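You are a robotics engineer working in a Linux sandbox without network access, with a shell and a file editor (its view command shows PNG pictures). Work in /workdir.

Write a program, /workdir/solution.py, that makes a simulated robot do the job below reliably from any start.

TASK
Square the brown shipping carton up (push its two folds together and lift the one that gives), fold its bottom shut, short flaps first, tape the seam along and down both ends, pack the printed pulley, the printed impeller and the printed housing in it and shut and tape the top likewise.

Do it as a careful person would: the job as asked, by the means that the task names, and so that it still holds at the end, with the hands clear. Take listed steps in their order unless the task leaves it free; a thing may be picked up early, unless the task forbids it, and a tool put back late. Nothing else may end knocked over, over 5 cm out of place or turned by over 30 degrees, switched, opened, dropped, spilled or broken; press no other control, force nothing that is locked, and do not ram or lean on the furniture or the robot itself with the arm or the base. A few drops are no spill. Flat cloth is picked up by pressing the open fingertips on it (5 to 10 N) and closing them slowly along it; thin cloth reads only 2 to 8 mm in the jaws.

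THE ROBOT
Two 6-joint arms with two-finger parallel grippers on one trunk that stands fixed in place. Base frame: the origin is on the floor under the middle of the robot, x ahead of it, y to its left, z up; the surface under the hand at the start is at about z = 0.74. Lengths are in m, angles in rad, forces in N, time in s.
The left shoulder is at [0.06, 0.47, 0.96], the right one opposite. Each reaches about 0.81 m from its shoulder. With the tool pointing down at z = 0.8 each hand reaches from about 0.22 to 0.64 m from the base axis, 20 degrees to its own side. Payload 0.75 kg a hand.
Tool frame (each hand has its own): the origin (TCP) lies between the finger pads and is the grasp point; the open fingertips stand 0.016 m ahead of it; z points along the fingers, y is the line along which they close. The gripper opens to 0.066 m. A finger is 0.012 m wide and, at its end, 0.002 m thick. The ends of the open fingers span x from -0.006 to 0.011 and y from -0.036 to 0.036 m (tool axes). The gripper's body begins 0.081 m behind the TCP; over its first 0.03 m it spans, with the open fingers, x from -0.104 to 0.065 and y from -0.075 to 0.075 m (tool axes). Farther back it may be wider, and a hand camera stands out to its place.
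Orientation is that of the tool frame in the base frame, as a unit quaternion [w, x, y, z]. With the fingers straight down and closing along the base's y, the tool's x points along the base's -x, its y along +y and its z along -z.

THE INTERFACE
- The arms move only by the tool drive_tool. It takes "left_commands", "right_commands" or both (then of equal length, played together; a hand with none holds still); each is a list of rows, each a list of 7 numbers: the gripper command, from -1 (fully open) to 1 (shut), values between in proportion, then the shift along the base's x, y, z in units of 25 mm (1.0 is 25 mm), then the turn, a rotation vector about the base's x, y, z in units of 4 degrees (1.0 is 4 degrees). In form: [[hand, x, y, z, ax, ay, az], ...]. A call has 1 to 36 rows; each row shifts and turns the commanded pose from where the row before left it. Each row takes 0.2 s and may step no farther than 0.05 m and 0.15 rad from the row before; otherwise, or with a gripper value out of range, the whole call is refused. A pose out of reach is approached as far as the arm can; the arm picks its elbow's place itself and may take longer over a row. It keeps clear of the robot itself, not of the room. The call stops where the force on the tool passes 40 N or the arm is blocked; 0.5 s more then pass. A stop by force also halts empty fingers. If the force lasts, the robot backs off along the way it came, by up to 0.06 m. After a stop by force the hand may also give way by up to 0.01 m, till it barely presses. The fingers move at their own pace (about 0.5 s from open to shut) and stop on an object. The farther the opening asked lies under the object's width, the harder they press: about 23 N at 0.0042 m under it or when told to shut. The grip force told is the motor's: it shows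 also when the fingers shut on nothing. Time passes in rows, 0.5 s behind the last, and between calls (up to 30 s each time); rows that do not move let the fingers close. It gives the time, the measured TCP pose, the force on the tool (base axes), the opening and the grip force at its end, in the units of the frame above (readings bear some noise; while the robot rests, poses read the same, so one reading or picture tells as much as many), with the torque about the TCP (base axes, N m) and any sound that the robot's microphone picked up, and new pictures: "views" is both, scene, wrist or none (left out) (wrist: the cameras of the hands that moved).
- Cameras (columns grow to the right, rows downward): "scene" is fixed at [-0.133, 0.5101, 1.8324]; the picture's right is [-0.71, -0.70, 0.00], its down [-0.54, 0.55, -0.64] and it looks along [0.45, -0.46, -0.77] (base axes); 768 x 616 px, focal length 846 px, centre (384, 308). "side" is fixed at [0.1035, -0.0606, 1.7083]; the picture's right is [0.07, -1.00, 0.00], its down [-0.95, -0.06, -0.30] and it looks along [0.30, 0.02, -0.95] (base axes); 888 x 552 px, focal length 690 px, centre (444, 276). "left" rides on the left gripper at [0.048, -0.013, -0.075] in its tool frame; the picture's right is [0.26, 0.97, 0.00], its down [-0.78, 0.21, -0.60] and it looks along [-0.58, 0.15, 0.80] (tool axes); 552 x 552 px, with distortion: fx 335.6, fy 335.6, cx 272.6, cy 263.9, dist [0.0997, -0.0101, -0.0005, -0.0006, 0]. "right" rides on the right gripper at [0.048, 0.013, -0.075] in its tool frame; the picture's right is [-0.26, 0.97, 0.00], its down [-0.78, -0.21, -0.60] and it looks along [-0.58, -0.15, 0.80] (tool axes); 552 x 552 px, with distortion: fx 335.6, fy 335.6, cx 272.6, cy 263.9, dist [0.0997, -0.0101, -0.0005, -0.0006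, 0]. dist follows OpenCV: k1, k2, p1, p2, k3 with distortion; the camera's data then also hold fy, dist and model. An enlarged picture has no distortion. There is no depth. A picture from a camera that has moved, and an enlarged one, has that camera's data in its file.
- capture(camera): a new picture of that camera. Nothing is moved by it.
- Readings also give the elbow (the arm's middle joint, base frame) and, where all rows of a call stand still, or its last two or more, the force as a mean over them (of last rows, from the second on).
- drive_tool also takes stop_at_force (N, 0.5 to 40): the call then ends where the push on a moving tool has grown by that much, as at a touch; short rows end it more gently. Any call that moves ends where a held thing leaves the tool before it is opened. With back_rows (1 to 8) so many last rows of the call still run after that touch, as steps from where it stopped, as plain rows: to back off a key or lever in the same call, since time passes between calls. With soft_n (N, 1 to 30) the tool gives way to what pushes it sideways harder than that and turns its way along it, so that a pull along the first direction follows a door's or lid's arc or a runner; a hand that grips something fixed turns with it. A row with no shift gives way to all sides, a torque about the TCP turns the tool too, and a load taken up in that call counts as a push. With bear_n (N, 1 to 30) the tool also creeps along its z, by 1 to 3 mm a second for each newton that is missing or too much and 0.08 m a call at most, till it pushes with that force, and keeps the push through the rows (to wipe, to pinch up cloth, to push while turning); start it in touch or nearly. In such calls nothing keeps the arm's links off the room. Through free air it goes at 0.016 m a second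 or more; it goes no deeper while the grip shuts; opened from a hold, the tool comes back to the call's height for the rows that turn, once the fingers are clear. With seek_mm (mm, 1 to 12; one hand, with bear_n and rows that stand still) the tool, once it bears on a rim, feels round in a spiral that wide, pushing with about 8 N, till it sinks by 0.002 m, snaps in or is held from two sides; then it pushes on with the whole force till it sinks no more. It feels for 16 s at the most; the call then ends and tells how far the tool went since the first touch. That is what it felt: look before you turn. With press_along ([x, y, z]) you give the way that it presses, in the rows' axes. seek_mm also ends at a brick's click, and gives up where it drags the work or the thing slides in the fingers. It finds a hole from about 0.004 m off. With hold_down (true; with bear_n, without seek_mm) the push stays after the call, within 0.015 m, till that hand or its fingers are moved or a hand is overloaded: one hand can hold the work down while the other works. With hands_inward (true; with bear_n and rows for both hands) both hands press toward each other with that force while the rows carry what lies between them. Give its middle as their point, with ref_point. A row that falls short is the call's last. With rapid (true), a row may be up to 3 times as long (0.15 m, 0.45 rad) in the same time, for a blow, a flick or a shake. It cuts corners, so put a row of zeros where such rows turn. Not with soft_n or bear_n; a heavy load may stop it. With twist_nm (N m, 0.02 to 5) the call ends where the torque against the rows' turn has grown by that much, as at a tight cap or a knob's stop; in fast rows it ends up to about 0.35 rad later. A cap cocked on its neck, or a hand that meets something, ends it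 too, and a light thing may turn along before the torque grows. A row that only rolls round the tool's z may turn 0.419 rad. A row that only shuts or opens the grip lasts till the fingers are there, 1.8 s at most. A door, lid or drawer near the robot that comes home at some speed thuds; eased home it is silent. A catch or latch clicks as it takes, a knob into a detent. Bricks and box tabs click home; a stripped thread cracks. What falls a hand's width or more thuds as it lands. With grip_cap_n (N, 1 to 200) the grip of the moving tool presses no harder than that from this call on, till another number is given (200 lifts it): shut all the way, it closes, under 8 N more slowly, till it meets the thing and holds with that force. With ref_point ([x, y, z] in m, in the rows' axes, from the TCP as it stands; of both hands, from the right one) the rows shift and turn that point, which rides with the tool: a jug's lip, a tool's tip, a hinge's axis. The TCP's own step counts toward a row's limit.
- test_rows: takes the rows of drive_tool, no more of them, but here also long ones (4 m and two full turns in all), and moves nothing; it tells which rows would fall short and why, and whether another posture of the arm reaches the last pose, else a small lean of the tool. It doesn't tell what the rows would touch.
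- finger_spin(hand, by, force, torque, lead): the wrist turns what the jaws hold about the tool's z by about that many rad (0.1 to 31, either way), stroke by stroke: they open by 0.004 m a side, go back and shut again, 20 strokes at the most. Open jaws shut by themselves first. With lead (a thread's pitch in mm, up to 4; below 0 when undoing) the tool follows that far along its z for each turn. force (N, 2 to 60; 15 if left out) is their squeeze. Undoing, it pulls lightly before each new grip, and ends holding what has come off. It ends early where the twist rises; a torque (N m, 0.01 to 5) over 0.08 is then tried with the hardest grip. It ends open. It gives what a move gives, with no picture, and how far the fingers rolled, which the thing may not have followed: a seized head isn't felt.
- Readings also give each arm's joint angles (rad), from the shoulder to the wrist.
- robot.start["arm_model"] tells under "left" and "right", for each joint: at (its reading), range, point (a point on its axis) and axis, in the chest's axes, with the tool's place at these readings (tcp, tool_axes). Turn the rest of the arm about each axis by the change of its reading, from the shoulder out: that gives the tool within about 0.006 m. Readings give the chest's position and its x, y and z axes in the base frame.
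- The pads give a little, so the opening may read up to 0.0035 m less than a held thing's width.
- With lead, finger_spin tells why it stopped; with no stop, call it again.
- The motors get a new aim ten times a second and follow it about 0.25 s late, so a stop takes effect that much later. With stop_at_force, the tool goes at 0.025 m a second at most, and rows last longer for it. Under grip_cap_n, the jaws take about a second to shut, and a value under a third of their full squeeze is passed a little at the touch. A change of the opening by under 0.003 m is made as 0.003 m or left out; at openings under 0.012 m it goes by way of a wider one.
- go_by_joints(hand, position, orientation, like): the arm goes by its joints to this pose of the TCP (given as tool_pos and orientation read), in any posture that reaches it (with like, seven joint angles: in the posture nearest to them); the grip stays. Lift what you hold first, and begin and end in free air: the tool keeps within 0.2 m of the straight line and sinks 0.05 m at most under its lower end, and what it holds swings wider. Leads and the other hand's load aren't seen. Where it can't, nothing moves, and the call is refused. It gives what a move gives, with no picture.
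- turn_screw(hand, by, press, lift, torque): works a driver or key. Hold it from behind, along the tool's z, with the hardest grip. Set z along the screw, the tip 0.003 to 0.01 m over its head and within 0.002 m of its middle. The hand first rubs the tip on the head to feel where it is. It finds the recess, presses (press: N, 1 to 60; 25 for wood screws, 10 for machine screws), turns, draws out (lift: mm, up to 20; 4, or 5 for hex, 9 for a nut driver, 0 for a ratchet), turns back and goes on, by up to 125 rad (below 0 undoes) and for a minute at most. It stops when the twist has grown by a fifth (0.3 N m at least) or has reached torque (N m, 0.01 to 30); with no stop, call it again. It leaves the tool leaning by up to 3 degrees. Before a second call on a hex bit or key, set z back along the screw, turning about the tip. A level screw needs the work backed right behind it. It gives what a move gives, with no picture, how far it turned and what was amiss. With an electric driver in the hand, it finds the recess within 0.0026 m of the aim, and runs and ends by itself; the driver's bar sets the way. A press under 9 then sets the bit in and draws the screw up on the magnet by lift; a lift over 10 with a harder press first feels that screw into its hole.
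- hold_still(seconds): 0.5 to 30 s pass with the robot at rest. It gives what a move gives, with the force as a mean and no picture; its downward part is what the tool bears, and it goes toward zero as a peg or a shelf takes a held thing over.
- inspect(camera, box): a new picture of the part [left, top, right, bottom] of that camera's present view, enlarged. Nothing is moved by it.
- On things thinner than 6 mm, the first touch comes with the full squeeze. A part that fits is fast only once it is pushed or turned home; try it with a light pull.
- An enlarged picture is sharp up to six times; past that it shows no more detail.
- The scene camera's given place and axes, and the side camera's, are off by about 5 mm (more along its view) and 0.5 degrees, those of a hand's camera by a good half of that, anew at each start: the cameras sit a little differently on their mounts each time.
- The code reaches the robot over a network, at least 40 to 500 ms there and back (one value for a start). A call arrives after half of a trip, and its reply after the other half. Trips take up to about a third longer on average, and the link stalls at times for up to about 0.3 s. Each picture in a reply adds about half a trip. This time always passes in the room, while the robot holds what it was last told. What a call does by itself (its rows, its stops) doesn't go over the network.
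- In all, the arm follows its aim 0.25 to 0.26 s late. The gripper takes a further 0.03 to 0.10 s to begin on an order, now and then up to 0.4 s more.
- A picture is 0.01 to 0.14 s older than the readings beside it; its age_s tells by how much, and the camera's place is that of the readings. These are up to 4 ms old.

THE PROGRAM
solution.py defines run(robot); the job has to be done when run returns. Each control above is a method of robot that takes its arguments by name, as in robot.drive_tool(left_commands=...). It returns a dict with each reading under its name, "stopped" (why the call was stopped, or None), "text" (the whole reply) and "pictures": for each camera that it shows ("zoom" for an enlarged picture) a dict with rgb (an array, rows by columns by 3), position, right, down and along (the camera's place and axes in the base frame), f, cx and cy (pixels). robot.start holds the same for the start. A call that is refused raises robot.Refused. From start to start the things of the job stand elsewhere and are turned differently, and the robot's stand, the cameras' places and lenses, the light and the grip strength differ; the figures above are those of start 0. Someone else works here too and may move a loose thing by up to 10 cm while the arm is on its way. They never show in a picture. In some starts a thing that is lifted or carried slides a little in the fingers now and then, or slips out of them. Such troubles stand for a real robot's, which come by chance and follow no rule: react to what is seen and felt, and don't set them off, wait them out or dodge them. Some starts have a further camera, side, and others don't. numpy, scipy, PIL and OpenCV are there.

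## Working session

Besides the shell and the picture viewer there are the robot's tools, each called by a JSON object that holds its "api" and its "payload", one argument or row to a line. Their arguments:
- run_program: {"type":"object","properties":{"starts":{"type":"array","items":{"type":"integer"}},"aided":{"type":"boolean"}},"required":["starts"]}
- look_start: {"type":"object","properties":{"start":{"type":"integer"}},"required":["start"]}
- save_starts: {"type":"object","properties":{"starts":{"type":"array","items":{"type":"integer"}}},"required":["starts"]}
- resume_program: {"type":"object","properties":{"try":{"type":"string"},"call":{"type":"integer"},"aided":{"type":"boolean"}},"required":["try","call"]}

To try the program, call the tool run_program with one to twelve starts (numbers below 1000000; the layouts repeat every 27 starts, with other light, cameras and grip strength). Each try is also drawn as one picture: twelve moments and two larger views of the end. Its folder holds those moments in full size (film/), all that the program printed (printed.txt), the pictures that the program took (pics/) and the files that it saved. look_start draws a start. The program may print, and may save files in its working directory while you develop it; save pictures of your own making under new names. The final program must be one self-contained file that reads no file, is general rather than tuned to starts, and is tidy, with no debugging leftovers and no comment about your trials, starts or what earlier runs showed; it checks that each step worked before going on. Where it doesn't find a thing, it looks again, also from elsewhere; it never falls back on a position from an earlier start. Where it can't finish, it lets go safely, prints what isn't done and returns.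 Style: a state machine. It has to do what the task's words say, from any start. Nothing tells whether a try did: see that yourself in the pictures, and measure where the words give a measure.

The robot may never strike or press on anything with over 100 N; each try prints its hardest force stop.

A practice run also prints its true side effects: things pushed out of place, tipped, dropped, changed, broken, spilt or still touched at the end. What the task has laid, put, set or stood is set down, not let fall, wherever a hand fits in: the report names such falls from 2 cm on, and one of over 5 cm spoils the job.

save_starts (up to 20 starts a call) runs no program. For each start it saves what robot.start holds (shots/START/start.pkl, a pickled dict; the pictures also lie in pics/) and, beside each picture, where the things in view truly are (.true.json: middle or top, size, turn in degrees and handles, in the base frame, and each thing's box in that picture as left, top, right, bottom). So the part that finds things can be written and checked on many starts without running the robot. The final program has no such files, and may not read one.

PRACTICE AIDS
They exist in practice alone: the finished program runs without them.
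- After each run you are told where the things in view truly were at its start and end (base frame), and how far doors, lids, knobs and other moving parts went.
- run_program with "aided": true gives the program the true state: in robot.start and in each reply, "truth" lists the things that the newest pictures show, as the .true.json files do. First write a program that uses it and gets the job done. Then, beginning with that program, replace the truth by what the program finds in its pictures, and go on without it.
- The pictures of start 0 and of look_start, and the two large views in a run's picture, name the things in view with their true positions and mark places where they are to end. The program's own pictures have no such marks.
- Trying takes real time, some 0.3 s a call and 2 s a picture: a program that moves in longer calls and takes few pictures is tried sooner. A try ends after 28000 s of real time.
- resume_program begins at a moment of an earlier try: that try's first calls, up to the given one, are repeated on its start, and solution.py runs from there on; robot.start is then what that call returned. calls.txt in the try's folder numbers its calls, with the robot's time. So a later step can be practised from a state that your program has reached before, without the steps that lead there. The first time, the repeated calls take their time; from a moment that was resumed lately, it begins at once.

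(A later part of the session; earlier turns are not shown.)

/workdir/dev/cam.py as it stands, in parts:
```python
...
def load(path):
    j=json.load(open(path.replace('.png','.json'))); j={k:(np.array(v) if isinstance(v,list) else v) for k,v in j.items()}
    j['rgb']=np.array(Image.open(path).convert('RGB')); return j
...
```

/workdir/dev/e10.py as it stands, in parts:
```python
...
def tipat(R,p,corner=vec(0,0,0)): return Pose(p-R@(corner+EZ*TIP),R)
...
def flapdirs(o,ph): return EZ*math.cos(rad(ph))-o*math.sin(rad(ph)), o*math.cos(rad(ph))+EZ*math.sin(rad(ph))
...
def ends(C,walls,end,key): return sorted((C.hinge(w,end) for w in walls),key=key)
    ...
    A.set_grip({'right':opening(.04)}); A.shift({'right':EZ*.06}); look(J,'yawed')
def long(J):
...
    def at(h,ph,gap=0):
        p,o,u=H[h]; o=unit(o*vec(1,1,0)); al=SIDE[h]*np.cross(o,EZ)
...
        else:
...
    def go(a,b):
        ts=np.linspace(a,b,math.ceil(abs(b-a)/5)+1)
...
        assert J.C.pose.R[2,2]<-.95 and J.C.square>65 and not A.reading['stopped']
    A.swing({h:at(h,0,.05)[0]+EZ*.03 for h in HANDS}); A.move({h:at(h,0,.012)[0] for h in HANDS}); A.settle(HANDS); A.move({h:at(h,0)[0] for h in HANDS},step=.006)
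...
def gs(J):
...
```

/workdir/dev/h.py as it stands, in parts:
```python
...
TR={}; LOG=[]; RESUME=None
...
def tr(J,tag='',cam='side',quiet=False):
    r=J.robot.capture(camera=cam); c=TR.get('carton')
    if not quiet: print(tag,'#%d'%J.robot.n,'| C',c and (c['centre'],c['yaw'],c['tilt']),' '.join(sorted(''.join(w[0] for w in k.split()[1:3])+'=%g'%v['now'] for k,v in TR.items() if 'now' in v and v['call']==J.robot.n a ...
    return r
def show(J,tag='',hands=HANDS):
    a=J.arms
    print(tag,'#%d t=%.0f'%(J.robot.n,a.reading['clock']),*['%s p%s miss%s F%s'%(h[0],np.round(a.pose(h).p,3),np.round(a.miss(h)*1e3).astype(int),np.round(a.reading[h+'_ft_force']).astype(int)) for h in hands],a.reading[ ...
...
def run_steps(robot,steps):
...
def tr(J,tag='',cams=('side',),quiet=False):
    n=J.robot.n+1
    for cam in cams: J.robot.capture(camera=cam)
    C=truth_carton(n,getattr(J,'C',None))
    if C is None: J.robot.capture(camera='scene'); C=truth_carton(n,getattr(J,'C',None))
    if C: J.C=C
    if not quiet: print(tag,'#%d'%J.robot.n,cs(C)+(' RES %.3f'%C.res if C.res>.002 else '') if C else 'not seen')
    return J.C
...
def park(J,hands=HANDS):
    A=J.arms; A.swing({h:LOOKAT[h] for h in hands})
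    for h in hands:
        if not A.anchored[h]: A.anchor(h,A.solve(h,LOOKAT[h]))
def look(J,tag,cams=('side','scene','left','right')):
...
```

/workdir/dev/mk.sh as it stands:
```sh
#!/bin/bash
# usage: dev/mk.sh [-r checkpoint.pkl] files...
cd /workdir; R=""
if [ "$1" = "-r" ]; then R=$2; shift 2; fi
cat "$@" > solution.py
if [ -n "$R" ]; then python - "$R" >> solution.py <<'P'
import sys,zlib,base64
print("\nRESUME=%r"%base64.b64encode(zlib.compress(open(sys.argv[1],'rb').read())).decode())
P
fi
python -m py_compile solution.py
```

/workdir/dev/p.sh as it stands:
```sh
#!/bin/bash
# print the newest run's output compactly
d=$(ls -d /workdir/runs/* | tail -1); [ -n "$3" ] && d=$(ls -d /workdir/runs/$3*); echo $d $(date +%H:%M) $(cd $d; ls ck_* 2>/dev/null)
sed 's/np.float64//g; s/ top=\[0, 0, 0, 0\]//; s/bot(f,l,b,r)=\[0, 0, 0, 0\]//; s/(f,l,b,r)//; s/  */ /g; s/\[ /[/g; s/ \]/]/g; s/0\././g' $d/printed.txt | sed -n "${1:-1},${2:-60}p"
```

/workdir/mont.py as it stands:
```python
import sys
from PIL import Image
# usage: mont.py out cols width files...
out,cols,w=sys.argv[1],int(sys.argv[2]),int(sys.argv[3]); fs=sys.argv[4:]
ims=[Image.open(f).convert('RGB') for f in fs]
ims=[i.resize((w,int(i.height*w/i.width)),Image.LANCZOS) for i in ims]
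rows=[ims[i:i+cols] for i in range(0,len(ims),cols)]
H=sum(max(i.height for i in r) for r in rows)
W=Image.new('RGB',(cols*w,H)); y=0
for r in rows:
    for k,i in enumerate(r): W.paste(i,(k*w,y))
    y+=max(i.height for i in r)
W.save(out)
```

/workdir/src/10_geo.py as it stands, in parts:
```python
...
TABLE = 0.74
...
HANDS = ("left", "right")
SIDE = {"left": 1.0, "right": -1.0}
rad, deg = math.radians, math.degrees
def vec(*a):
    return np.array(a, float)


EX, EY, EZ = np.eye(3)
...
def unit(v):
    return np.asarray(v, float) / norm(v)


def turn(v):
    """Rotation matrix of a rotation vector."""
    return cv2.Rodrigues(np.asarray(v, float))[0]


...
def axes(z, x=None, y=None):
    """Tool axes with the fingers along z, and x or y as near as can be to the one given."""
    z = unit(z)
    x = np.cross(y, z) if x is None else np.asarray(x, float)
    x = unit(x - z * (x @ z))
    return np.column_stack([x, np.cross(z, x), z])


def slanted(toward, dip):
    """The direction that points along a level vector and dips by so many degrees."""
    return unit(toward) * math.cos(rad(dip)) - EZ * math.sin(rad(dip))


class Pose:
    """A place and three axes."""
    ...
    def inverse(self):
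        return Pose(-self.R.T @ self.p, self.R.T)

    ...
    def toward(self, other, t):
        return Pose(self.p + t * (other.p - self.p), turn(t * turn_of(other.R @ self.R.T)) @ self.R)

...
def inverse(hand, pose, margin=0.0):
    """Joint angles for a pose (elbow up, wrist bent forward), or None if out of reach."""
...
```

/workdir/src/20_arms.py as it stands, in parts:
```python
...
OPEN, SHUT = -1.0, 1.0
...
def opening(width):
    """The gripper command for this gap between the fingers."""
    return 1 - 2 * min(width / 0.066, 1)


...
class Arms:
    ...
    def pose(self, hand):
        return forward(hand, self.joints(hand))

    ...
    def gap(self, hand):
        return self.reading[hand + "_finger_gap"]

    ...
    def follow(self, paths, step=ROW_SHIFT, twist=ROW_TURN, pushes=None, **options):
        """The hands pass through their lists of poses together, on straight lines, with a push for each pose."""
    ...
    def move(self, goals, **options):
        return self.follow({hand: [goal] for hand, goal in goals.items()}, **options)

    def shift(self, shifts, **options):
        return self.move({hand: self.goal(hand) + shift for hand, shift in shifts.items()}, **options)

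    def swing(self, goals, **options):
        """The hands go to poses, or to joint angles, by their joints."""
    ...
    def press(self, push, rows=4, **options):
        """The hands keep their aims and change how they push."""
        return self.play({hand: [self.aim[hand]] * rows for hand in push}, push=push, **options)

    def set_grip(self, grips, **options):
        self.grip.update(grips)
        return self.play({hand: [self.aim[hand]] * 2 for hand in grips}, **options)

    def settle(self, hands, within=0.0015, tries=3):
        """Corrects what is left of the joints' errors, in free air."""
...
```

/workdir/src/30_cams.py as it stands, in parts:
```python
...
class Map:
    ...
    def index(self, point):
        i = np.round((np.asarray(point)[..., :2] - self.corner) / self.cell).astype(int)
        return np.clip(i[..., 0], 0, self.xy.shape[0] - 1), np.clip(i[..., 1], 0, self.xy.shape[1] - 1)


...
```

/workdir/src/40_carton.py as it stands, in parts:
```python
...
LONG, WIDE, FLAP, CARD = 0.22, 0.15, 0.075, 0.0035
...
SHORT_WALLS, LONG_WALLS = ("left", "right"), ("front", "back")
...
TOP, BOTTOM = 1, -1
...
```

{"api": "resume_program", "payload": {
  "try": "026_start15",
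  "call": 95,
  "aided": true
}}

```text
start 15: the program ran to its end; ended at 215 s after 47 calls; force stops 0; side effects: order carton front bottom is still touched; picture: runs/030_start15/film.png
truly, at the start (base frame, m): brown shipping carton middle [0.37, -0.095, 0.742], turned -90.0 degrees; printed pulley middle [0.282, 0.121, 0.755], turned -2.0 degrees; brown shipping carton inside top [0.325, -0.095, 0.818], turned -90.0 degrees; printed impeller middle [0.585, 0.117, 0.754], turned 124.0 degrees; printed housing middle [0.429, 0.256, 0.757], turned -140.0 degrees; brown shipping carton left wall middle [0.37, -0.06, 0.748], turned to 2.0 degrees (shut 90.0, open 0.0); brown shipping carton left bottom flap middle [0.285, -0.06, 0.748], turned to 0.0 degrees (shut 90.0, open 0.0); brown shipping carton front bottom flap middle [0.281, -0.095, 0.742], turned to 0.0 degrees (shut 90.0, open 0.0); brown shipping carton back wall middle [0.37, -0.245, 0.751], turned to 178.0 degrees (shut 90.0, open 0.0); brown shipping carton back bottom flap middle [0.281, -0.245, 0.751], turned to 0.0 degrees (shut 90.0, open 0.0); brown shipping carton left top flap middle [0.455, -0.06, 0.748], turned to 0.0 degrees (shut 90.0, open 0.0); brown shipping carton front top flap middle [0.459, -0.095, 0.742], turned to 0.0 degrees (shut 90.0, open 0.0); brown shipping carton right wall middle [0.37, -0.28, 0.744], turned to 2.0 degrees (shut 90.0, open 0.0); brown shipping carton back top flap middle [0.459, -0.245, 0.751], turned to 0.0 degrees (shut 90.0, open 0.0); brown shipping carton right bottom flap middle [0.285, -0.28, 0.744], turned to -0.0 degrees (shut 90.0, open 0.0); brown shipping carton right top flap middle [0.455, -0.28, 0.744], turned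 to -0.0 degrees (shut 90.0, open 0.0)
truly, at the end (base frame, m): brown shipping carton middle [0.379, 0.026, 0.866], turned 179.0 degrees; printed pulley middle [0.308, 0.424, 0.755], turned 60.0 degrees; brown shipping carton inside top [0.378, -0.052, 0.91], turned 179.0 degrees; printed impeller middle [0.585, 0.117, 0.754], turned 124.0 degrees; printed housing middle [0.324, 0.523, 0.757], turned 180.0 degrees; brown shipping carton front bottom flap middle [0.379, -0.013, 0.916], turned to 90.5 degrees (shut 90.0, open 0.0); brown shipping carton right bottom flap middle [0.301, -0.052, 0.911], turned to 91.6 degrees (shut 90.0, open 0.0); brown shipping carton back bottom flap middle [0.371, -0.099, 0.939], turned to 51.8 degrees (shut 90.0, open 0.0); brown shipping carton left bottom flap middle [0.449, -0.051, 0.909], turned to 94.3 degrees (shut 90.0, open 0.0); brown shipping carton right wall middle [0.263, -0.049, 0.865], turned to 87.7 degrees (shut 90.0, open 0.0); brown shipping carton back wall middle [0.371, -0.128, 0.864], turned to 92.3 degrees (shut 90.0, open 0.0); brown shipping carton left wall middle [0.487, -0.053, 0.865], turned to 87.7 degrees (shut 90.0, open 0.0); brown shipping carton front top flap middle [0.379, 0.027, 0.778], turned to -0.1 degrees (shut 90.0, open 0.0); brown shipping carton right top flap middle [0.263, -0.048, 0.78], turned to 0.0 degrees (shut 90.0, open 0.0); brown shipping carton back top flap middle [0.371, -0.116, 0.777], turned to 15.1 degrees (shut 90.0, open 0.0); brown shipping carton left top flap middle [0.487, -0.051, 0.78], turned to 0.0 degrees (shut 90.0, open 0.0)
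truly, parts that move: brown shipping carton left wall turns from 90 (shut) to 0 (open) degrees: 2 at the start, 2 to 89.8 on the way, 87.7 at the end; brown shipping carton left bottom flap turns from 90 (shut) to 0 (open) degrees: 0 at the start, 0 to 172 on the way, 94.3 at the end; brown shipping carton front bottom flap turns from 90 (shut) to 0 (open) degrees: 0 at the start, 0 to 90.5 on the way, 90.5 at the end; brown shipping carton back wall turns from 90 (shut) to 0 (open) degrees: 178 at the start, 90.2 to 178 on the way, 92.3 at the end; brown shipping carton back bottom flap turns from 90 (shut) to 0 (open) degrees: 0 at the start, -1.4 to 90.4 on the way, 51.8 at the end; brown shipping carton left top flap turns from 90 (shut) to 0 (open) degrees: 0 at the start, 0 to 0 on the way, 0 at the end; brown shipping carton front top flap turns from 90 (shut) to 0 (open) degrees: 0 at the start, -3.3 to 1.5 on the way, -0.1 at the end; brown shipping carton right wall turns from 90 (shut) to 0 (open) degrees: 2 at the start, 2 to 89.8 on the way, 87.7 at the end
, 46, 0, 46] top=[0, 0, 1, 0]
100 #102 t=165 l p[0.377 0.102 0.901] miss[-4  0 -9] F[ 0 -5  6] r p[ 0.379 -0.099  0.903] miss[-3  0 -7] F[0 5 6] 
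 #103 C[0.378 0.004 0.866] x[ 0.  1. -0.] z[-0. -0. -1.] sq=88 bot(f,l,b,r)=[1, 110, 0, 106] top=[2, 0, 0, 0]
153 #104 t=168 l p[0.387 0.14  0.878] miss[ 5 12 -5] F[-8  3  1] r p[ 0.39  -0.136  0.877] miss[  8 -12  -6] F[-7 -3 -1] 
 #105 C[0.388 0.005 0.866] x[-0.02  1.   -0.  ] z[ 0. -0. -1.] sq=88 bot(f,l,b,r)=[1, 172, 0, 172] top=[0, 0, 2, 0]
75 #106 t=173 l p[0.383 0.101 0.929] miss[ 1  2 -3] F[ 0  2 -6] r p[ 0.383 -0.095  0.931] miss[ 1  0 -1] F[ 0 -2 -7] 
 #107 C[0.383 0.005 0.866] x[-0.  1. -0.] z[ 0. -0. -1.] sq=88 bot(f,l,b,r)=[1, 93, 0, 92] top=[1, 0, 1, 0]
free #113 C[0.383 0.005 0.866] x[-0.  1. -0.] z[ 0. -0. -1.] sq=88 bot(f,l,b,r)=[1, 93, 0, 92] top=[1, 0, 1, 0]
gap 0.0024
turned #117 t=188 r p[ 0.352 -0.107  0.975] miss[ 0 -1 -2] F[-4 -8 -2] 
yawed #124 C[ 0.38  -0.032  0.866] x[1.   0.01 0.  ] z[ 0. -0. -1.] sq=87 bot(f,l,b,r)=[1, 93, -1, 92] top=[1, 0, 0, 0]
20 #129 t=202 l p[0.363 0.05  0.975] miss[10  9 -3] F[-6 12  2] r p[ 0.355 -0.113  0.979] miss[ 8 -7  0] F[ -5 -10   3] 
 #130 C[ 0.377 -0.028  0.866] x[ 1.   -0.01 -0.  ] z[-0.  0. -1.] sq=87 bot(f,l,b,r)=[12, 93, 11, 92] top=[1, 0, 0, 0]
40 #131 t=204 l p[0.366 0.026 0.98 ] miss[13  9  1] F[-6 13  4] r p[ 0.358 -0.089  0.981] miss[11 -7  2] F[ -6 -11   4] 
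 #132 C[ 0.377 -0.028  0.866] x[ 1.   -0.01 -0.  ] z[-0. -0. -1.] sq=87 bot(f,l,b,r)=[32, 93, 32, 92] top=[1, 0, 1, 0]
70 #133 t=206 l p[0.365 0.005 0.957] miss[12  7  5] F[-4 11  6] r p[ 0.358 -0.067  0.958] miss[11 -5  5] F[-3 -9  7] 
 #134 C[ 0.377 -0.029  0.866] x[ 1.   -0.02  0.  ] z[ 0.  0. -1.] sq=87 bot(f,l,b,r)=[65, 93, 63, 92] top=[0, 0, 1, 0]
right down #135 t=208 l p[0.363 0.002 0.956] miss[10  4  4] F[-2  8  5] r p[ 0.345 -0.074  0.93 ] miss[-2  0  0] F[ 3  2 16] 
 #136 C[ 0.375 -0.032  0.866] x[ 1.   -0.02 -0.  ] z[-0.  0. -1.] sq=88 bot(f,l,b,r)=[64, 93, 90, 92] top=[0, 0, 2, 0]
left down #137 t=212 l p[ 0.355 -0.031  0.936] miss[2 0 6] F[1 1 8] r p[ 0.345 -0.075  0.928] miss[-2 -1 -3] F[ 2  2 15] 
 #138 C[ 0.375 -0.056  0.864] x[ 1.   -0.01 -0.  ] z[-0.    0.03 -1.  ] sq=88 bot(f,l,b,r)=[86, 93, 90, 92] top=[-3, 0, 19, 0]
right off #140 t=215 l p[ 0.351 -0.03   0.931] miss[-2  1  1] F[ 1  1 21] r p[ 0.348 -0.122  1.01 ] miss[ 0 -1 -1] F[-1  1 -6] 
 #142 C[ 0.375 -0.051  0.865] x[ 1.   -0.01 -0.  ] z[-0.    0.02 -1.  ] sq=88 bot(f,l,b,r)=[90, 94, 52, 92] top=[0, 0, 15, 0]
```

```bash
cd /workdir && dev/p.sh 1 12 | cut -c1-170
```

```text
/workdir/runs/030_start15 17:25 ck_113_short.pkl ck_124_yaw.pkl ck_142_long.pkl
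45 #100 t=162 l p[.38 .107 .957] miss[-2 -2 -3] F[-8 10 0] r p[.383 -.104 .958] miss[1 1 -1] F[-6 -10 0] 
 #101 C[.38 .004 .866] x[. 1. -.] z[-. -. -1.] sq=88 bot=[1, 46, 0, 46] top=[0, 0, 1, 0]
100 #102 t=165 l p[.377 .102 .901] miss[-4 0 -9] F[0 -5 6] r p[.379 -.099 .903] miss[-3 0 -7] F[0 5 6] 
 #103 C[.378 .004 .866] x[. 1. -.] z[-. -. -1.] sq=88 bot=[1, 110, 0, 106] top=[2, 0, 0, 0]
153 #104 t=168 l p[.387 .14 .878] miss[5 12 -5] F[-8 3 1] r p[.39 -.136 .877] miss[8 -12 -6] F[-7 -3 -1] 
 #105 C[.388 .005 .866] x[-.02 1. -.] z[. -. -1.] sq=88 bot=[1, 172, 0, 172] top=[0, 0, 2, 0]
75 #106 t=173 l p[.383 .101 .929] miss[1 2 -3] F[0 2 -6] r p[.383 -.095 .931] miss[1 0 -1] F[0 -2 -7] 
 #107 C[.383 .005 .866] x[-. 1. -.] z[. -. -1.] sq=88 bot=[1, 93, 0, 92] top=[1, 0, 1, 0]
free #113 C[.383 .005 .866] x[-. 1. -.] z[. -. -1.] sq=88 bot=[1, 93, 0, 92] top=[1, 0, 1, 0]
gap .0024
turned #117 t=188 r p[.352 -.107 .975] miss[0 -1 -2] F[-4 -8 -2] 
yawed #124 C[.38 -.032 .866] x[1. .01 .] z[. -. -1.] sq=87 bot=[1, 93, -1, 92] top=[1, 0, 0, 0]
```

```bash
cd /workdir
python - <<'P'
s=open('dev/e10.py').read()
a=s.index('def long'); b=s.index('def run')
s=s[:a]+'''def long(J):
    A=J.arms; C=J.C; A.grip.update(left=opening(.032),right=SHUT); H=dict(zip(HANDS,ends(C,LONG_WALLS,BOTTOM,lambda h:-h[0][1])))
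    def at(h,ph,gap=0):
        p,o,u=H[h]; o=unit(o*vec(1,1,0)); al=SIDE[h]*np.cross(o,EZ)
        if h=='right': ph=np.interp(ph,[0,30,70],[0,30,90])
        d,n=flapdirs(o,ph); r=.06 if h=='left' else .058
        if h=='right': R=axes(slanted(-o,22),x=-EZ); k=vec(-.006*np.sign(R[:,0]@n),0,0)
        else:
            R=Pose(p,axes(slanted(-o,50),x=-al)).toward(Pose(p,axes(slanted(al,55),x=-EZ)),np.interp(ph,[10,80],[0,1])).R
            k=vec(np.interp(ph,[10,40],[0,.006]),.017*np.sign(R[:,1]@o),0)
        return tipat(R,p-al*.02+d*r+n*(CARD/2+gap),k),-n*.4/r
    def go(a,b):
        ts=np.linspace(a,b,math.ceil(abs(b-a)/5)+1)
        A.follow({h:[at(h,t)[0] for t in ts] for h in HANDS},pushes={h:[at(h,t)[1] for t in ts] for h in HANDS}); show(J,str(b)); tr(J)
        assert J.C.pose.R[2,2]<-.95 and J.C.square>65 and not A.reading['stopped']
    A.swing({h:at(h,0,.05)[0]+EZ*.03 for h in HANDS}); A.move({h:at(h,0,.012)[0] for h in HANDS}); A.settle(HANDS); A.move({h:at(h,0)[0] for h in HANDS},step=.006)
    for a,b in((0,35),(35,70),(70,90)): go(a,b)
    A.press({'left':-EZ*16,'right':EZ*0}); A.shift({'right':vec(0,-.08,.06)}); show(J,'right off'); tr(J)
ROLLER=vec(.142,-.051,.028); TEETH=vec(.1295,-.0255,.028)
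def gs(J):
    g=TR['blue tape gun']; return 'gun',g['call'],{k:g[k] for k in g if k in('centre','yaw','tilt')}
def take(J):
    A=J.arms; park(J,['right']); J.robot.capture(camera='scene'); J.robot.capture(camera='right'); g=TR['blue tape gun']; print(g)
    J.home=Pose(vec(*g['centre'][:2],TABLE),turn(EZ*rad(g['yaw']))); J.hold=Pose(vec(-.05,-.0185,.025),axes(-EZ,y=EY)); P=J.home@J.hold
    A.grip['right']=opening(.05); A.swing({'right':P+EZ*.1}); A.move({'right':P+EZ*.04}); A.settle(['right']); A.move({'right':P},step=.015); show(J,'at',['right'])
    A.set_grip({'right':SHUT},views='wrist'); print('gap',A.gap('right')); A.shift({'right':EZ*.12},step=.02,rest=3,views='wrist'); show(J,'lifted',['right']); print(A.reading['right_moment'],gs(J),A.gap('right'))
def gun_at(J,p,al,fwd=EX):
    u=-EZ*math.cos(rad(al))-fwd*math.sin(rad(al)); v=fwd*math.cos(rad(al))-EZ*math.sin(rad(al)); R=np.column_stack([u,v,np.cross(u,v)])
    return Pose(p-R@ROLLER,R)@J.hold
def ready(J):
    A=J.arms; C=J.C; J.fwd=f=unit(C.pose.R[:,0]*vec(1,1,0)*np.sign(C.pose.R[0,0])); J.top=T=C.pose.p+EZ*(.0513+CARD/2)
    A.load['right']=(3.0,J.hold.inverse()@vec(.02,-.005,.025)); A.contact['right']=J.hold.inverse()@ROLLER
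    A.swing({'right':gun_at(J,vec(.47,-.28,.92),-15)}); A.move({'right':gun_at(J,T+f*.15+EZ*.01-EY*.12,-15,f)})
    A.move({'right':gun_at(J,T+f*.145-EZ*.05,-15,f)}); A.settle(['right']); show(J,'ready'); J.robot.capture(camera='right'); J.robot.capture(camera='scene'); tr(J); print(A.reading['right_moment'],gs(J),A.gap('right'))
'''+'def run(robot): run_steps(robot,[calibrate,clear,drag,stage1,stand,short,yaw,long,take,ready])\n'
open('dev/e10.py','w').write(s)
P
dev/mk.sh -r runs/030_start15/ck_124_yaw.pkl src/*.py dev/h.py dev/e10.py
```

```text
(no output)
```

{"api": "resume_program", "payload": {
  "try": "030_start15",
  "call": 124,
  "aided": true
}}

```text
start 15: the program ran to its end; ended at 217 s after 18 calls; force stops 0; side effects: order carton back bottom is still touched; order carton front bottom is still touched; picture: runs/031_start15/film.png
truly, at the start (base frame, m): brown shipping carton middle [0.37, -0.095, 0.742], turned -90.0 degrees; printed pulley middle [0.282, 0.121, 0.755], turned -2.0 degrees; brown shipping carton inside top [0.325, -0.095, 0.818], turned -90.0 degrees; printed impeller middle [0.585, 0.117, 0.754], turned 124.0 degrees; printed housing middle [0.429, 0.256, 0.757], turned -140.0 degrees; brown shipping carton left wall middle [0.37, -0.06, 0.748], turned to 2.0 degrees (shut 90.0, open 0.0); brown shipping carton left bottom flap middle [0.285, -0.06, 0.748], turned to 0.0 degrees (shut 90.0, open 0.0); brown shipping carton front bottom flap middle [0.281, -0.095, 0.742], turned to 0.0 degrees (shut 90.0, open 0.0); brown shipping carton back wall middle [0.37, -0.245, 0.751], turned to 178.0 degrees (shut 90.0, open 0.0); brown shipping carton back bottom flap middle [0.281, -0.245, 0.751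], turned to 0.0 degrees (shut 90.0, open 0.0); brown shipping carton left top flap middle [0.455, -0.06, 0.748], turned to 0.0 degrees (shut 90.0, open 0.0); brown shipping carton front top flap middle [0.459, -0.095, 0.742], turned to 0.0 degrees (shut 90.0, open 0.0); brown shipping carton right wall middle [0.37, -0.28, 0.744], turned to 2.0 degrees (shut 90.0, open 0.0); brown shipping carton back top flap middle [0.459, -0.245, 0.751], turned to 0.0 degrees (shut 90.0, open 0.0); brown shipping carton right bottom flap middle [0.285, -0.28, 0.744], turned to -0.0 degrees (shut 90.0, open 0.0); brown shipping carton right top flap middle [0.455, -0.28, 0.744], turned to -0.0 degrees (shut 90.0, open 0.0)
truly, at the end (base frame, m): brown shipping carton middle [0.37, 0.045, 0.866], turned -178.0 degrees; printed pulley middle [0.308, 0.424, 0.755], turned 60.0 degrees; brown shipping carton inside top [0.372, -0.032, 0.911], turned -178.0 degrees; printed impeller middle [0.585, 0.117, 0.754], turned 124.0 degrees; printed housing middle [0.324, 0.523, 0.757], turned 180.0 degrees; brown shipping carton right bottom flap middle [0.299, -0.034, 0.909], turned to 96.0 degrees (shut 90.0, open 0.0); brown shipping carton back bottom flap middle [0.375, -0.07, 0.917], turned to 89.8 degrees (shut 90.0, open 0.0); brown shipping carton front bottom flap middle [0.371, 0.007, 0.917], turned to 90.6 degrees (shut 90.0, open 0.0); brown shipping carton right wall middle [0.261, -0.035, 0.866], turned to 90.7 degrees (shut 90.0, open 0.0); brown shipping carton back wall middle [0.377, -0.109, 0.866], turned to 89.3 degrees (shut 90.0, open 0.0); brown shipping carton left bottom flap middle [0.447, -0.03, 0.91], turned to 94.1 degrees (shut 90.0, open 0.0); brown shipping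 carton left wall middle [0.485, -0.028, 0.866], turned to 90.7 degrees (shut 90.0, open 0.0); brown shipping carton right top flap middle [0.261, -0.035, 0.781], turned to 0.0 degrees (shut 90.0, open 0.0); brown shipping carton back top flap middle [0.377, -0.106, 0.778], turned to 3.6 degrees (shut 90.0, open 0.0); brown shipping carton front top flap middle [0.37, 0.044, 0.778], turned to 1.0 degrees (shut 90.0, open 0.0); brown shipping carton left top flap middle [0.485, -0.028, 0.781], turned to 0.0 degrees (shut 90.0, open 0.0)
truly, parts that move: brown shipping carton left wall turns from 90 (shut) to 0 (open) degrees: 2 at the start, 2 to 90.7 on the way, 90.7 at the end; brown shipping carton left bottom flap turns from 90 (shut) to 0 (open) degrees: 0 at the start, 0 to 172 on the way, 94.1 at the end; brown shipping carton front bottom flap turns from 90 (shut) to 0 (open) degrees: 0 at the start, 0 to 90.6 on the way, 90.6 at the end; brown shipping carton back wall turns from 90 (shut) to 0 (open) degrees: 178 at the start, 89.3 to 178 on the way, 89.3 at the end; brown shipping carton back bottom flap turns from 90 (shut) to 0 (open) degrees: 0 at the start, -1.4 to 90.4 on the way, 89.8 at the end; brown shipping carton left top flap turns from 90 (shut) to 0 (open) degrees: 0 at the start, 0 to 0 on the way, 0 at the end; brown shipping carton front top flap turns from 90 (shut) to 0 (open) degrees: 0 at the start, -0.7 to 2.1 on the way, 1 at the end; brown shipping carton right wall turns from 90 (shut) to 0 (open) degrees: 2 at the start, 2 to 90.7 on the way, 90.7 at the end
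35 #131 t=206 l p[ 0.358 -0.001  0.99 ] miss[-6 -4  0] F[-7 14  1] r p[ 0.359 -0.088  0.976] miss[ 1 -1  0] F[ -6 -10   4] 
 #132 C[ 0.377 -0.026  0.866] x[ 1.    0.03 -0.  ] z[-0.  0. -1.] sq=87 bot(f,l,b,r)=[39, 93, 34, 92] top=[2, 0, 0, 0]
70 #133 t=208 l p[ 0.354 -0.031  0.954] miss[-6 -4 -4] F[-4 12  3] r p[ 0.358 -0.064  0.931] miss[ 1 -1  1] F[1 0 9] 
 #134 C[ 0.377 -0.027  0.866] x[1.   0.03 0.  ] z[ 0.  0. -1.] sq=87 bot(f,l,b,r)=[75, 93, 90, 92] top=[1, 0, 1, 0]
90 #135 t=210 l p[ 0.354 -0.035  0.944] miss[-5 -3  9] F[-1 -4 20] r p[ 0.36  -0.066  0.931] miss[ 3 -3  0] F[ 2 -1 10] 
 #136 C[ 0.377 -0.029  0.866] x[ 1.    0.03 -0.  ] z[-0.  0. -1.] sq=87 bot(f,l,b,r)=[83, 93, 90, 92] top=[0, 0, 2, 0]
right off #138 t=213 l p[ 0.341 -0.042  0.936] miss[-18 -10   0] F[-2 -1 23] r p[ 0.358 -0.144  0.99 ] miss[ 1  0 -1] F[ 7  4 -2] 
 #139 C[ 0.373 -0.032  0.866] x[1.   0.03 0.  ] z[ 0.  0. -1.] sq=91 bot(f,l,b,r)=[91, 94, 90, 95] top=[1, 0, 4, 0]
Traceback (most recent call last):
  File "solution.py", line 601, in run_steps
    s(J); ck(J,s.__name__)
    ~^^^
  File "solution.py", line 752, in take
    A=J.arms; park(J,['right']); J.robot.capture(camera='scene'); J.robot.capture(camera='right'); g=TR['blue tape gun']; print(g)
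                                                                                                     ~~^^^^^^^^^^^^^^^^^
KeyError: 'blue tape gun'
```

```bash
cd /workdir && dev/p.sh 1 6 | cut -c1-170; ls $(ls -d runs/* | tail -1)/pics/*.png | tail -8
```

```text
/workdir/runs/031_start15 17:34 ck_139_long.pkl
35 #131 t=206 l p[.358 -.001 .99] miss[-6 -4 0] F[-7 14 1] r p[.359 -.088 .976] miss[1 -1 0] F[-6 -10 4] 
 #132 C[.377 -.026 .866] x[1. .03 -.] z[-. . -1.] sq=87 bot=[39, 93, 34, 92] top=[2, 0, 0, 0]
70 #133 t=208 l p[.354 -.031 .954] miss[-6 -4 -4] F[-4 12 3] r p[.358 -.064 .931] miss[1 -1 1] F[1 0 9] 
 #134 C[.377 -.027 .866] x[1. .03 .] z[. . -1.] sq=87 bot=[75, 93, 90, 92] top=[1, 0, 1, 0]
90 #135 t=210 l p[.354 -.035 .944] miss[-5 -3 9] F[-1 -4 20] r p[.36 -.066 .931] miss[3 -3 0] F[2 -1 10] 
 #136 C[.377 -.029 .866] x[1. .03 -.] z[-. . -1.] sq=87 bot=[83, 93, 90, 92] top=[0, 0, 2, 0]
runs/031_start15/pics/156_right.png
runs/031_start15/pics/165_side.png
runs/031_start15/pics/167_side.png
runs/031_start15/pics/169_side.png
runs/031_start15/pics/172_side.png
runs/031_start15/pics/174_scene.png
runs/031_start15/pics/175_right.png
```

```bash
cd /workdir && python - <<'P'
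s=open('dev/e10.py').read()
s=s.replace("A.grip.update(left=opening(.032),right=SHUT); H=","A.grip.update(left=opening(.028),right=SHUT); H=")
s=s.replace("r=.06 if h=='left' else .058","r=.062 if h=='left' else .05").replace("k=vec(np.interp(ph,[10,40],[0,.006]),.017*","k=vec(np.interp(ph,[10,40],[0,.006]),.015*")
s=s.replace("return tipat(R,p-al*.02+d*r","return tipat(R,p-al*(.025 if h=='left' else .017)+d*r")
s=s.replace("A=J.arms; park(J,['right']); J.robot.capture(camera='scene'); J.robot.capture(camera='right'); g=","A=J.arms; A.swing({'right':Pose(vec(.36,-.46,.98),axes(-EZ,y=EY))}); J.robot.capture(camera='right'); g=")
open('dev/e10.py','w').write(s)
P
dev/mk.sh -r runs/030_start15/ck_124_yaw.pkl src/*.py dev/h.py dev/e10.py
```

```text
(no output)
```

{"api": "resume_program", "payload": {
  "try": "030_start15",
  "call": 124,
  "aided": true
}}

```text
start 15: the program ran to its end; ended at 217 s after 16 calls; force stops 0; side effects: order carton back bottom is still touched; order carton front bottom is still touched; picture: runs/032_start15/film.png
truly, at the start (base frame, m): brown shipping carton middle [0.37, -0.095, 0.742], turned -90.0 degrees; printed pulley middle [0.282, 0.121, 0.755], turned -2.0 degrees; brown shipping carton inside top [0.325, -0.095, 0.818], turned -90.0 degrees; printed impeller middle [0.585, 0.117, 0.754], turned 124.0 degrees; printed housing middle [0.429, 0.256, 0.757], turned -140.0 degrees; brown shipping carton left wall middle [0.37, -0.06, 0.748], turned to 2.0 degrees (shut 90.0, open 0.0); brown shipping carton left bottom flap middle [0.285, -0.06, 0.748], turned to 0.0 degrees (shut 90.0, open 0.0); brown shipping carton front bottom flap middle [0.281, -0.095, 0.742], turned to 0.0 degrees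 (shut 90.0, open 0.0); brown shipping carton back wall middle [0.37, -0.245, 0.751], turned to 178.0 degrees (shut 90.0, open 0.0); brown shipping carton back bottom flap middle [0.281, -0.245, 0.751], turned to 0.0 degrees (shut 90.0, open 0.0); brown shipping carton left top flap middle [0.455, -0.06, 0.748], turned to 0.0 degrees (shut 90.0, open 0.0); brown shipping carton front top flap middle [0.459, -0.095, 0.742], turned to 0.0 degrees (shut 90.0, open 0.0); brown shipping carton right wall middle [0.37, -0.28, 0.744], turned to 2.0 degrees (shut 90.0, open 0.0); brown shipping carton back top flap middle [0.459, -0.245, 0.751], turned to 0.0 degrees (shut 90.0, open 0.0); brown shipping carton right bottom flap middle [0.285, -0.28, 0.744], turned to -0.0 degrees (shut 90.0, open 0.0); brown shipping carton right top flap middle [0.455, -0.28, 0.744], turned to -0.0 degrees (shut 90.0, open 0.0)
truly, at the end (base frame, m): brown shipping carton middle [0.367, 0.092, 0.874], turned -173.0 degrees; printed pulley middle [0.308, 0.424, 0.755], turned 60.0 degrees; brown shipping carton inside top [0.377, 0.014, 0.915], turned -173.0 degrees; printed impeller middle [0.585, 0.117, 0.754], turned 124.0 degrees; printed housing middle [0.324, 0.523, 0.757], turned 180.0 degrees; brown shipping carton back bottom flap middle [0.379, -0.063, 0.955], turned to 3.4 degrees (shut 90.0, open 0.0); brown shipping carton right bottom flap middle [0.3, 0.003, 0.915], turned to 91.6 degrees (shut 90.0, open 0.0); brown shipping carton back wall middle [0.379, -0.061, 0.866], turned to 92.6 degrees (shut 90.0, open 0.0); brown shipping carton front bottom flap middle [0.369, 0.074, 0.959], turned to 21.8 degrees (shut 90.0, open 0.0); brown shipping carton left bottom flap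 middle [0.446, 0.024, 0.915], turned to 92.8 degrees (shut 90.0, open 0.0); brown shipping carton right wall middle [0.262, 0.002, 0.87], turned to 87.4 degrees (shut 90.0, open 0.0); brown shipping carton left wall middle [0.484, 0.029, 0.87], turned to 87.4 degrees (shut 90.0, open 0.0); brown shipping carton back top flap middle [0.379, -0.054, 0.778], turned to 4.4 degrees (shut 90.0, open 0.0); brown shipping carton right top flap middle [0.262, 0.006, 0.785], turned to 0.0 degrees (shut 90.0, open 0.0); brown shipping carton front top flap middle [0.367, 0.096, 0.785], turned to 1.4 degrees (shut 90.0, open 0.0); brown shipping carton left top flap middle [0.484, 0.033, 0.785], turned to 0.0 degrees (shut 90.0, open 0.0)
truly, parts that move: brown shipping carton left wall turns from 90 (shut) to 0 (open) degrees: 2 at the start, 2 to 87.4 on the way, 87.4 at the end; brown shipping carton left bottom flap turns from 90 (shut) to 0 (open) degrees: 0 at the start, 0 to 92.9 on the way, 92.8 at the end; brown shipping carton front bottom flap turns from 90 (shut) to 0 (open) degrees: 0 at the start, 0 to 44.5 on the way, 21.8 at the end; brown shipping carton back wall turns from 90 (shut) to 0 (open) degrees: 178 at the start, 92.6 to 178 on the way, 92.6 at the end; brown shipping carton back bottom flap turns from 90 (shut) to 0 (open) degrees: 0 at the start, -1.9 to 22.2 on the way, 3.4 at the end; brown shipping carton left top flap turns from 90 (shut) to 0 (open) degrees: 0 at the start, 0 to 0 on the way, 0 at the end; brown shipping carton front top flap turns from 90 (shut) to 0 (open) degrees: 0 at the start, 0 to 4.8 on the way, 1.4 at the end; brown shipping carton right wall turns from 90 (shut) to 0 (open) degrees: 2 at the start, 2 to 87.4 on the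 way, 87.4 at the end
35 #130 t=204 l p[0.354 0.004 0.985] miss[-5  0 -6] F[-7 17 -2] r p[ 0.363 -0.096  0.967] miss[ 3 -4 -3] F[ -6 -12   4] 
 #131 C[ 0.38  -0.018  0.866] x[ 1.    0.06 -0.  ] z[-0. -0. -1.] sq=87 bot(f,l,b,r)=[44, 93, 22, 92] top=[5, 0, 0, 0]
70 #132 t=207 l p[ 0.35  -0.026  0.948] miss[ -5   0 -10] F[-5 16  0] r p[ 0.354 -0.074  0.919] miss[ -6  -3 -12] F[-3 -2  6] 
 #133 C[0.375 0.025 0.868] x[1.   0.09 0.  ] z[-0.    0.01 -1.  ] sq=87 bot(f,l,b,r)=[28, 93, 0, 92] top=[2, 0, -1, 0]
90 #134 t=209 l p[ 0.354 -0.031  0.938] miss[0 1 2] F[-2  5 14] r p[ 0.36  -0.078  0.914] miss[ -1  -7 -17] F[ 1 -3  1] 
 #135 C[0.374 0.023 0.87 ] x[0.99 0.11 0.  ] z[-0.01  0.05 -1.  ] sq=87 bot(f,l,b,r)=[28, 93, -2, 92] top=[2, 0, -2, 0]
right off #137 t=212 l p[ 0.352 -0.033  0.936] miss[-3 -1  1] F[ 1  2 22] r p[ 0.362 -0.152  0.991] miss[ 2 -1  0] F[ 7  4 -3] 
 #138 C[0.373 0.019 0.871] x[0.99 0.12 0.  ] z[-0.01  0.06 -1.  ] sq=87 bot(f,l,b,r)=[24, 93, 2, 92] top=[1, 0, 1, 0]
Traceback (most recent call last):
  File "solution.py", line 601, in run_steps
    s(J); ck(J,s.__name__)
    ~^^^
  File "solution.py", line 752, in take
    A=J.arms; A.swing({'right':Pose(vec(.36,-.46,.98),axes(-EZ,y=EY))}); J.robot.capture(camera='right'); g=TR['blue tape gun']; print(g)
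                                                                                                            ~~^^^^^^^^^^^^^^^^^
KeyError: 'blue tape gun'
```

```bash
cd /workdir && dev/p.sh 1 8 | cut -c1-170; ls $(ls -d runs/* | tail -1)/pics/*.png | tail -7
```

```text
/workdir/runs/032_start15 17:35 ck_138_long.pkl
35 #130 t=204 l p[.354 .004 .985] miss[-5 0 -6] F[-7 17 -2] r p[.363 -.096 .967] miss[3 -4 -3] F[-6 -12 4] 
 #131 C[.38 -.018 .866] x[1. .06 -.] z[-. -. -1.] sq=87 bot=[44, 93, 22, 92] top=[5, 0, 0, 0]
70 #132 t=207 l p[.35 -.026 .948] miss[-5 0 -10] F[-5 16 0] r p[.354 -.074 .919] miss[-6 -3 -12] F[-3 -2 6] 
 #133 C[.375 .025 .868] x[1. .09 .] z[-. .01 -1.] sq=87 bot=[28, 93, 0, 92] top=[2, 0, -1, 0]
90 #134 t=209 l p[.354 -.031 .938] miss[0 1 2] F[-2 5 14] r p[.36 -.078 .914] miss[-1 -7 -17] F[1 -3 1] 
 #135 C[.374 .023 .87] x[.99 .11 .] z[-.01 .05 -1.] sq=87 bot=[28, 93, -2, 92] top=[2, 0, -2, 0]
right off #137 t=212 l p[.352 -.033 .936] miss[-3 -1 1] F[1 2 22] r p[.362 -.152 .991] miss[2 -1 0] F[7 4 -3] 
 #138 C[.373 .019 .871] x[.99 .12 .] z[-.01 .06 -1.] sq=87 bot=[24, 93, 2, 92] top=[1, 0, 1, 0]
runs/032_start15/pics/157_right.png
runs/032_start15/pics/164_side.png
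runs/032_start15/pics/167_side.png
runs/032_start15/pics/169_side.png
runs/032_start15/pics/172_side.png
runs/032_start15/pics/174_right.png
```

```bash
cd /workdir && python mont.py pics/m.png 2 500 runs/032_start15/pics/174_right.png runs/032_start15/pics/172_side.png; ls runs/032_start15/pics | tail -4; grep -l "tape gun" shots/15/pics/*.true.json; grep -h -o '"name": "[^"]*gun[^"]*"' shots/*/pics/*.true.json | sort | uniq -c
```

```text
172_side.json
172_side.png
174_right.json
174_right.png
     56 "name": "blue tape gun"
```

View /workdir/pics/m.png

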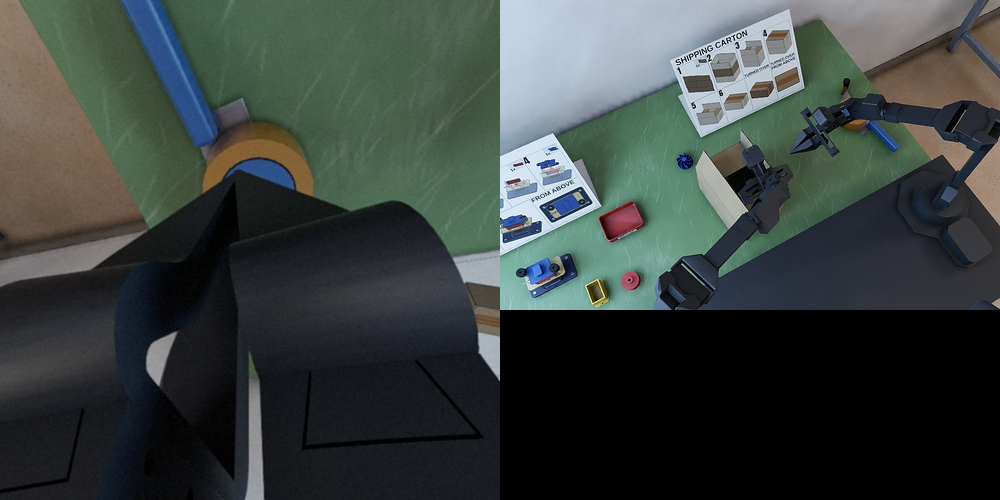

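```bash
cd /workdir
python - <<'P'
s=open('dev/e10.py').read()
s=s.replace("A.grip.update(left=opening(.028),right=SHUT); H=","A.grip.update(left=opening(.036),right=SHUT); H=")
s=s.replace("r=.062 if h=='left' else .05","r=.058").replace("k=vec(np.interp(ph,[10,40],[0,.006]),.015*","k=vec(np.interp(ph,[10,40],[0,.006]),.019*")
s=s.replace("al*(.025 if h=='left' else .017)","al*(np.interp(ph,[10,40],[.024,.03]) if h=='left' else .008)")
s=s.replace("A=J.arms; A.swing({'right':Pose(vec(.36,-.46,.98)","A=J.arms; A.grip['right']=OPEN; A.swing({'right':Pose(vec(.38,-.46,.98)")
s=s.replace("J.robot.capture(camera='right'); g=TR","J.robot.capture(camera='right'); J.robot.capture(camera='side'); g=TR")
open('dev/e10.py','w').write(s)
P
dev/mk.sh -r runs/030_start15/ck_124_yaw.pkl src/*.py dev/h.py dev/e10.py
```

```text
(no output)
```

{"api": "resume_program", "payload": {
  "try": "030_start15",
  "call": 124,
  "aided": true
}}

```text
start 15: the program ran to its end; ended at 217 s after 17 calls; force stops 0; side effects: order carton back bottom is still touched; order carton front bottom is still touched; picture: runs/033_start15/film.png
truly, at the start (base frame, m): brown shipping carton middle [0.37, -0.095, 0.742], turned -90.0 degrees; printed pulley middle [0.282, 0.121, 0.755], turned -2.0 degrees; brown shipping carton inside top [0.325, -0.095, 0.818], turned -90.0 degrees; printed impeller middle [0.585, 0.117, 0.754], turned 124.0 degrees; printed housing middle [0.429, 0.256, 0.757], turned -140.0 degrees; brown shipping carton left wall middle [0.37, -0.06, 0.748], turned to 2.0 degrees (shut 90.0, open 0.0); brown shipping carton left bottom flap middle [0.285, -0.06, 0.748], turned to 0.0 degrees (shut 90.0, open 0.0); brown shipping carton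 front bottom flap middle [0.281, -0.095, 0.742], turned to 0.0 degrees (shut 90.0, open 0.0); brown shipping carton back wall middle [0.37, -0.245, 0.751], turned to 178.0 degrees (shut 90.0, open 0.0); brown shipping carton back bottom flap middle [0.281, -0.245, 0.751], turned to 0.0 degrees (shut 90.0, open 0.0); brown shipping carton left top flap middle [0.455, -0.06, 0.748], turned to 0.0 degrees (shut 90.0, open 0.0); brown shipping carton front top flap middle [0.459, -0.095, 0.742], turned to 0.0 degrees (shut 90.0, open 0.0); brown shipping carton right wall middle [0.37, -0.28, 0.744], turned to 2.0 degrees (shut 90.0, open 0.0); brown shipping carton back top flap middle [0.459, -0.245, 0.751], turned to 0.0 degrees (shut 90.0, open 0.0); brown shipping carton right bottom flap middle [0.285, -0.28, 0.744], turned to -0.0 degrees (shut 90.0, open 0.0); brown shipping carton right top flap middle [0.455, -0.28, 0.744], turned to -0.0 degrees (shut 90.0, open 0.0)
truly, at the end (base frame, m): brown shipping carton middle [0.378, 0.047, 0.866], turned -178.0 degrees; printed pulley middle [0.308, 0.424, 0.755], turned 60.0 degrees; brown shipping carton inside top [0.381, -0.029, 0.911], turned -178.0 degrees; printed impeller middle [0.585, 0.117, 0.754], turned 124.0 degrees; printed housing middle [0.324, 0.523, 0.757], turned 180.0 degrees; brown shipping carton right bottom flap middle [0.304, -0.034, 0.912], turned to 91.6 degrees (shut 90.0, open 0.0); brown shipping carton back bottom flap middle [0.376, -0.068, 0.917], turned to 89.9 degrees (shut 90.0, open 0.0); brown shipping carton front bottom flap middle [0.379, 0.009, 0.917], turned to 90.4 degrees (shut 90.0, open 0.0); brown shipping carton right wall middle [0.266, -0.034, 0.866], turned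 to 87.5 degrees (shut 90.0, open 0.0); brown shipping carton back wall middle [0.378, -0.106, 0.866], turned to 92.5 degrees (shut 90.0, open 0.0); brown shipping carton left bottom flap middle [0.451, -0.025, 0.911], turned to 93.1 degrees (shut 90.0, open 0.0); brown shipping carton left wall middle [0.49, -0.025, 0.866], turned to 87.5 degrees (shut 90.0, open 0.0); brown shipping carton right top flap middle [0.266, -0.034, 0.781], turned to 0.0 degrees (shut 90.0, open 0.0); brown shipping carton front top flap middle [0.378, 0.047, 0.778], turned to 0.9 degrees (shut 90.0, open 0.0); brown shipping carton back top flap middle [0.378, -0.106, 0.778], turned to 0.7 degrees (shut 90.0, open 0.0); brown shipping carton left top flap middle [0.49, -0.025, 0.781], turned to 0.0 degrees (shut 90.0, open 0.0)
truly, parts that move: brown shipping carton left wall turns from 90 (shut) to 0 (open) degrees: 2 at the start, 2 to 87.5 on the way, 87.5 at the end; brown shipping carton left bottom flap turns from 90 (shut) to 0 (open) degrees: 0 at the start, 0 to 93.1 on the way, 93.1 at the end; brown shipping carton front bottom flap turns from 90 (shut) to 0 (open) degrees: 0 at the start, 0 to 90.4 on the way, 90.4 at the end; brown shipping carton back wall turns from 90 (shut) to 0 (open) degrees: 178 at the start, 92.5 to 178 on the way, 92.5 at the end; brown shipping carton back bottom flap turns from 90 (shut) to 0 (open) degrees: 0 at the start, -1.4 to 90.3 on the way, 89.9 at the end; brown shipping carton left top flap turns from 90 (shut) to 0 (open) degrees: 0 at the start, 0 to 0 on the way, 0 at the end; brown shipping carton front top flap turns from 90 (shut) to 0 (open) degrees: 0 at the start, 0 to 1.2 on the way, 0.9 at the end; brown shipping carton right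 wall turns from 90 (shut) to 0 (open) degrees: 2 at the start, 2 to 87.5 on the way, 87.5 at the end
35 #130 t=204 l p[0.352 0.001 0.989] miss[-3 -2  0] F[-5 14  2] r p[ 0.371 -0.09   0.977] miss[ 1 -3  0] F[ -6 -10   4] 
 #131 C[ 0.378 -0.029  0.866] x[1.   0.04 0.  ] z[ 0.  0. -1.] sq=87 bot(f,l,b,r)=[34, 93, 35, 92] top=[1, 0, 0, 0]
70 #132 t=207 l p[ 0.348 -0.029  0.954] miss[-2 -3 -3] F[-3 11  4] r p[ 0.372 -0.066  0.93 ] miss[ 2 -3 -1] F[ 4  1 11] 
 #133 C[ 0.378 -0.029  0.866] x[1.   0.04 0.  ] z[ 0.  0. -1.] sq=87 bot(f,l,b,r)=[74, 93, 90, 92] top=[1, 0, 1, 0]
90 #134 t=209 l p[ 0.347 -0.033  0.936] miss[-2 -1  1] F[ 2 -8 15] r p[ 0.372 -0.066  0.931] miss[ 2 -3  0] F[ 2  0 12] 
 #135 C[ 0.378 -0.029  0.866] x[1.   0.04 0.  ] z[ 0.  0. -1.] sq=87 bot(f,l,b,r)=[90, 93, 90, 92] top=[1, 0, 1, 0]
right off #137 t=212 l p[ 0.347 -0.033  0.936] miss[-3 -1  0] F[ 0  5 22] r p[ 0.369 -0.144  0.99 ] miss[ 0 -1 -1] F[ 8  5 -3] 
 #138 C[ 0.378 -0.029  0.866] x[1.   0.04 0.  ] z[ 0.  0. -1.] sq=87 bot(f,l,b,r)=[90, 93, 90, 92] top=[1, 0, 1, 0]
Traceback (most recent call last):
  File "solution.py", line 601, in run_steps
    s(J); ck(J,s.__name__)
    ~^^^
  File "solution.py", line 752, in take
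    A=J.arms; A.grip['right']=OPEN; A.swing({'right':Pose(vec(.38,-.46,.98),axes(-EZ,y=EY))}); J.robot.capture(camera='right'); J.robot.capture(camera='side'); g=TR['blue tape gun']; print(g)
                                                                                                                                                                  ~~^^^^^^^^^^^^^^^^^
KeyError: 'blue tape gun'
```

```bash
cd /workdir && dev/p.sh 1 8 | cut -c1-170; ls $(ls -d runs/* | tail -1)/pics/*.png | tail -7
```

```text
/workdir/runs/033_start15 17:37 ck_138_long.pkl
35 #130 t=204 l p[.352 .001 .989] miss[-3 -2 0] F[-5 14 2] r p[.371 -.09 .977] miss[1 -3 0] F[-6 -10 4] 
 #131 C[.378 -.029 .866] x[1. .04 .] z[. . -1.] sq=87 bot=[34, 93, 35, 92] top=[1, 0, 0, 0]
70 #132 t=207 l p[.348 -.029 .954] miss[-2 -3 -3] F[-3 11 4] r p[.372 -.066 .93] miss[2 -3 -1] F[4 1 11] 
 #133 C[.378 -.029 .866] x[1. .04 .] z[. . -1.] sq=87 bot=[74, 93, 90, 92] top=[1, 0, 1, 0]
90 #134 t=209 l p[.347 -.033 .936] miss[-2 -1 1] F[2 -8 15] r p[.372 -.066 .931] miss[2 -3 0] F[2 0 12] 
 #135 C[.378 -.029 .866] x[1. .04 .] z[. . -1.] sq=87 bot=[90, 93, 90, 92] top=[1, 0, 1, 0]
right off #137 t=212 l p[.347 -.033 .936] miss[-3 -1 0] F[0 5 22] r p[.369 -.144 .99] miss[0 -1 -1] F[8 5 -3] 
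 #138 C[.378 -.029 .866] x[1. .04 .] z[. . -1.] sq=87 bot=[90, 93, 90, 92] top=[1, 0, 1, 0]
runs/033_start15/pics/157_right.png
runs/033_start15/pics/164_side.png
runs/033_start15/pics/167_side.png
runs/033_start15/pics/169_side.png
runs/033_start15/pics/172_side.png
runs/033_start15/pics/174_right.png
runs/033_start15/pics/175_side.png
```

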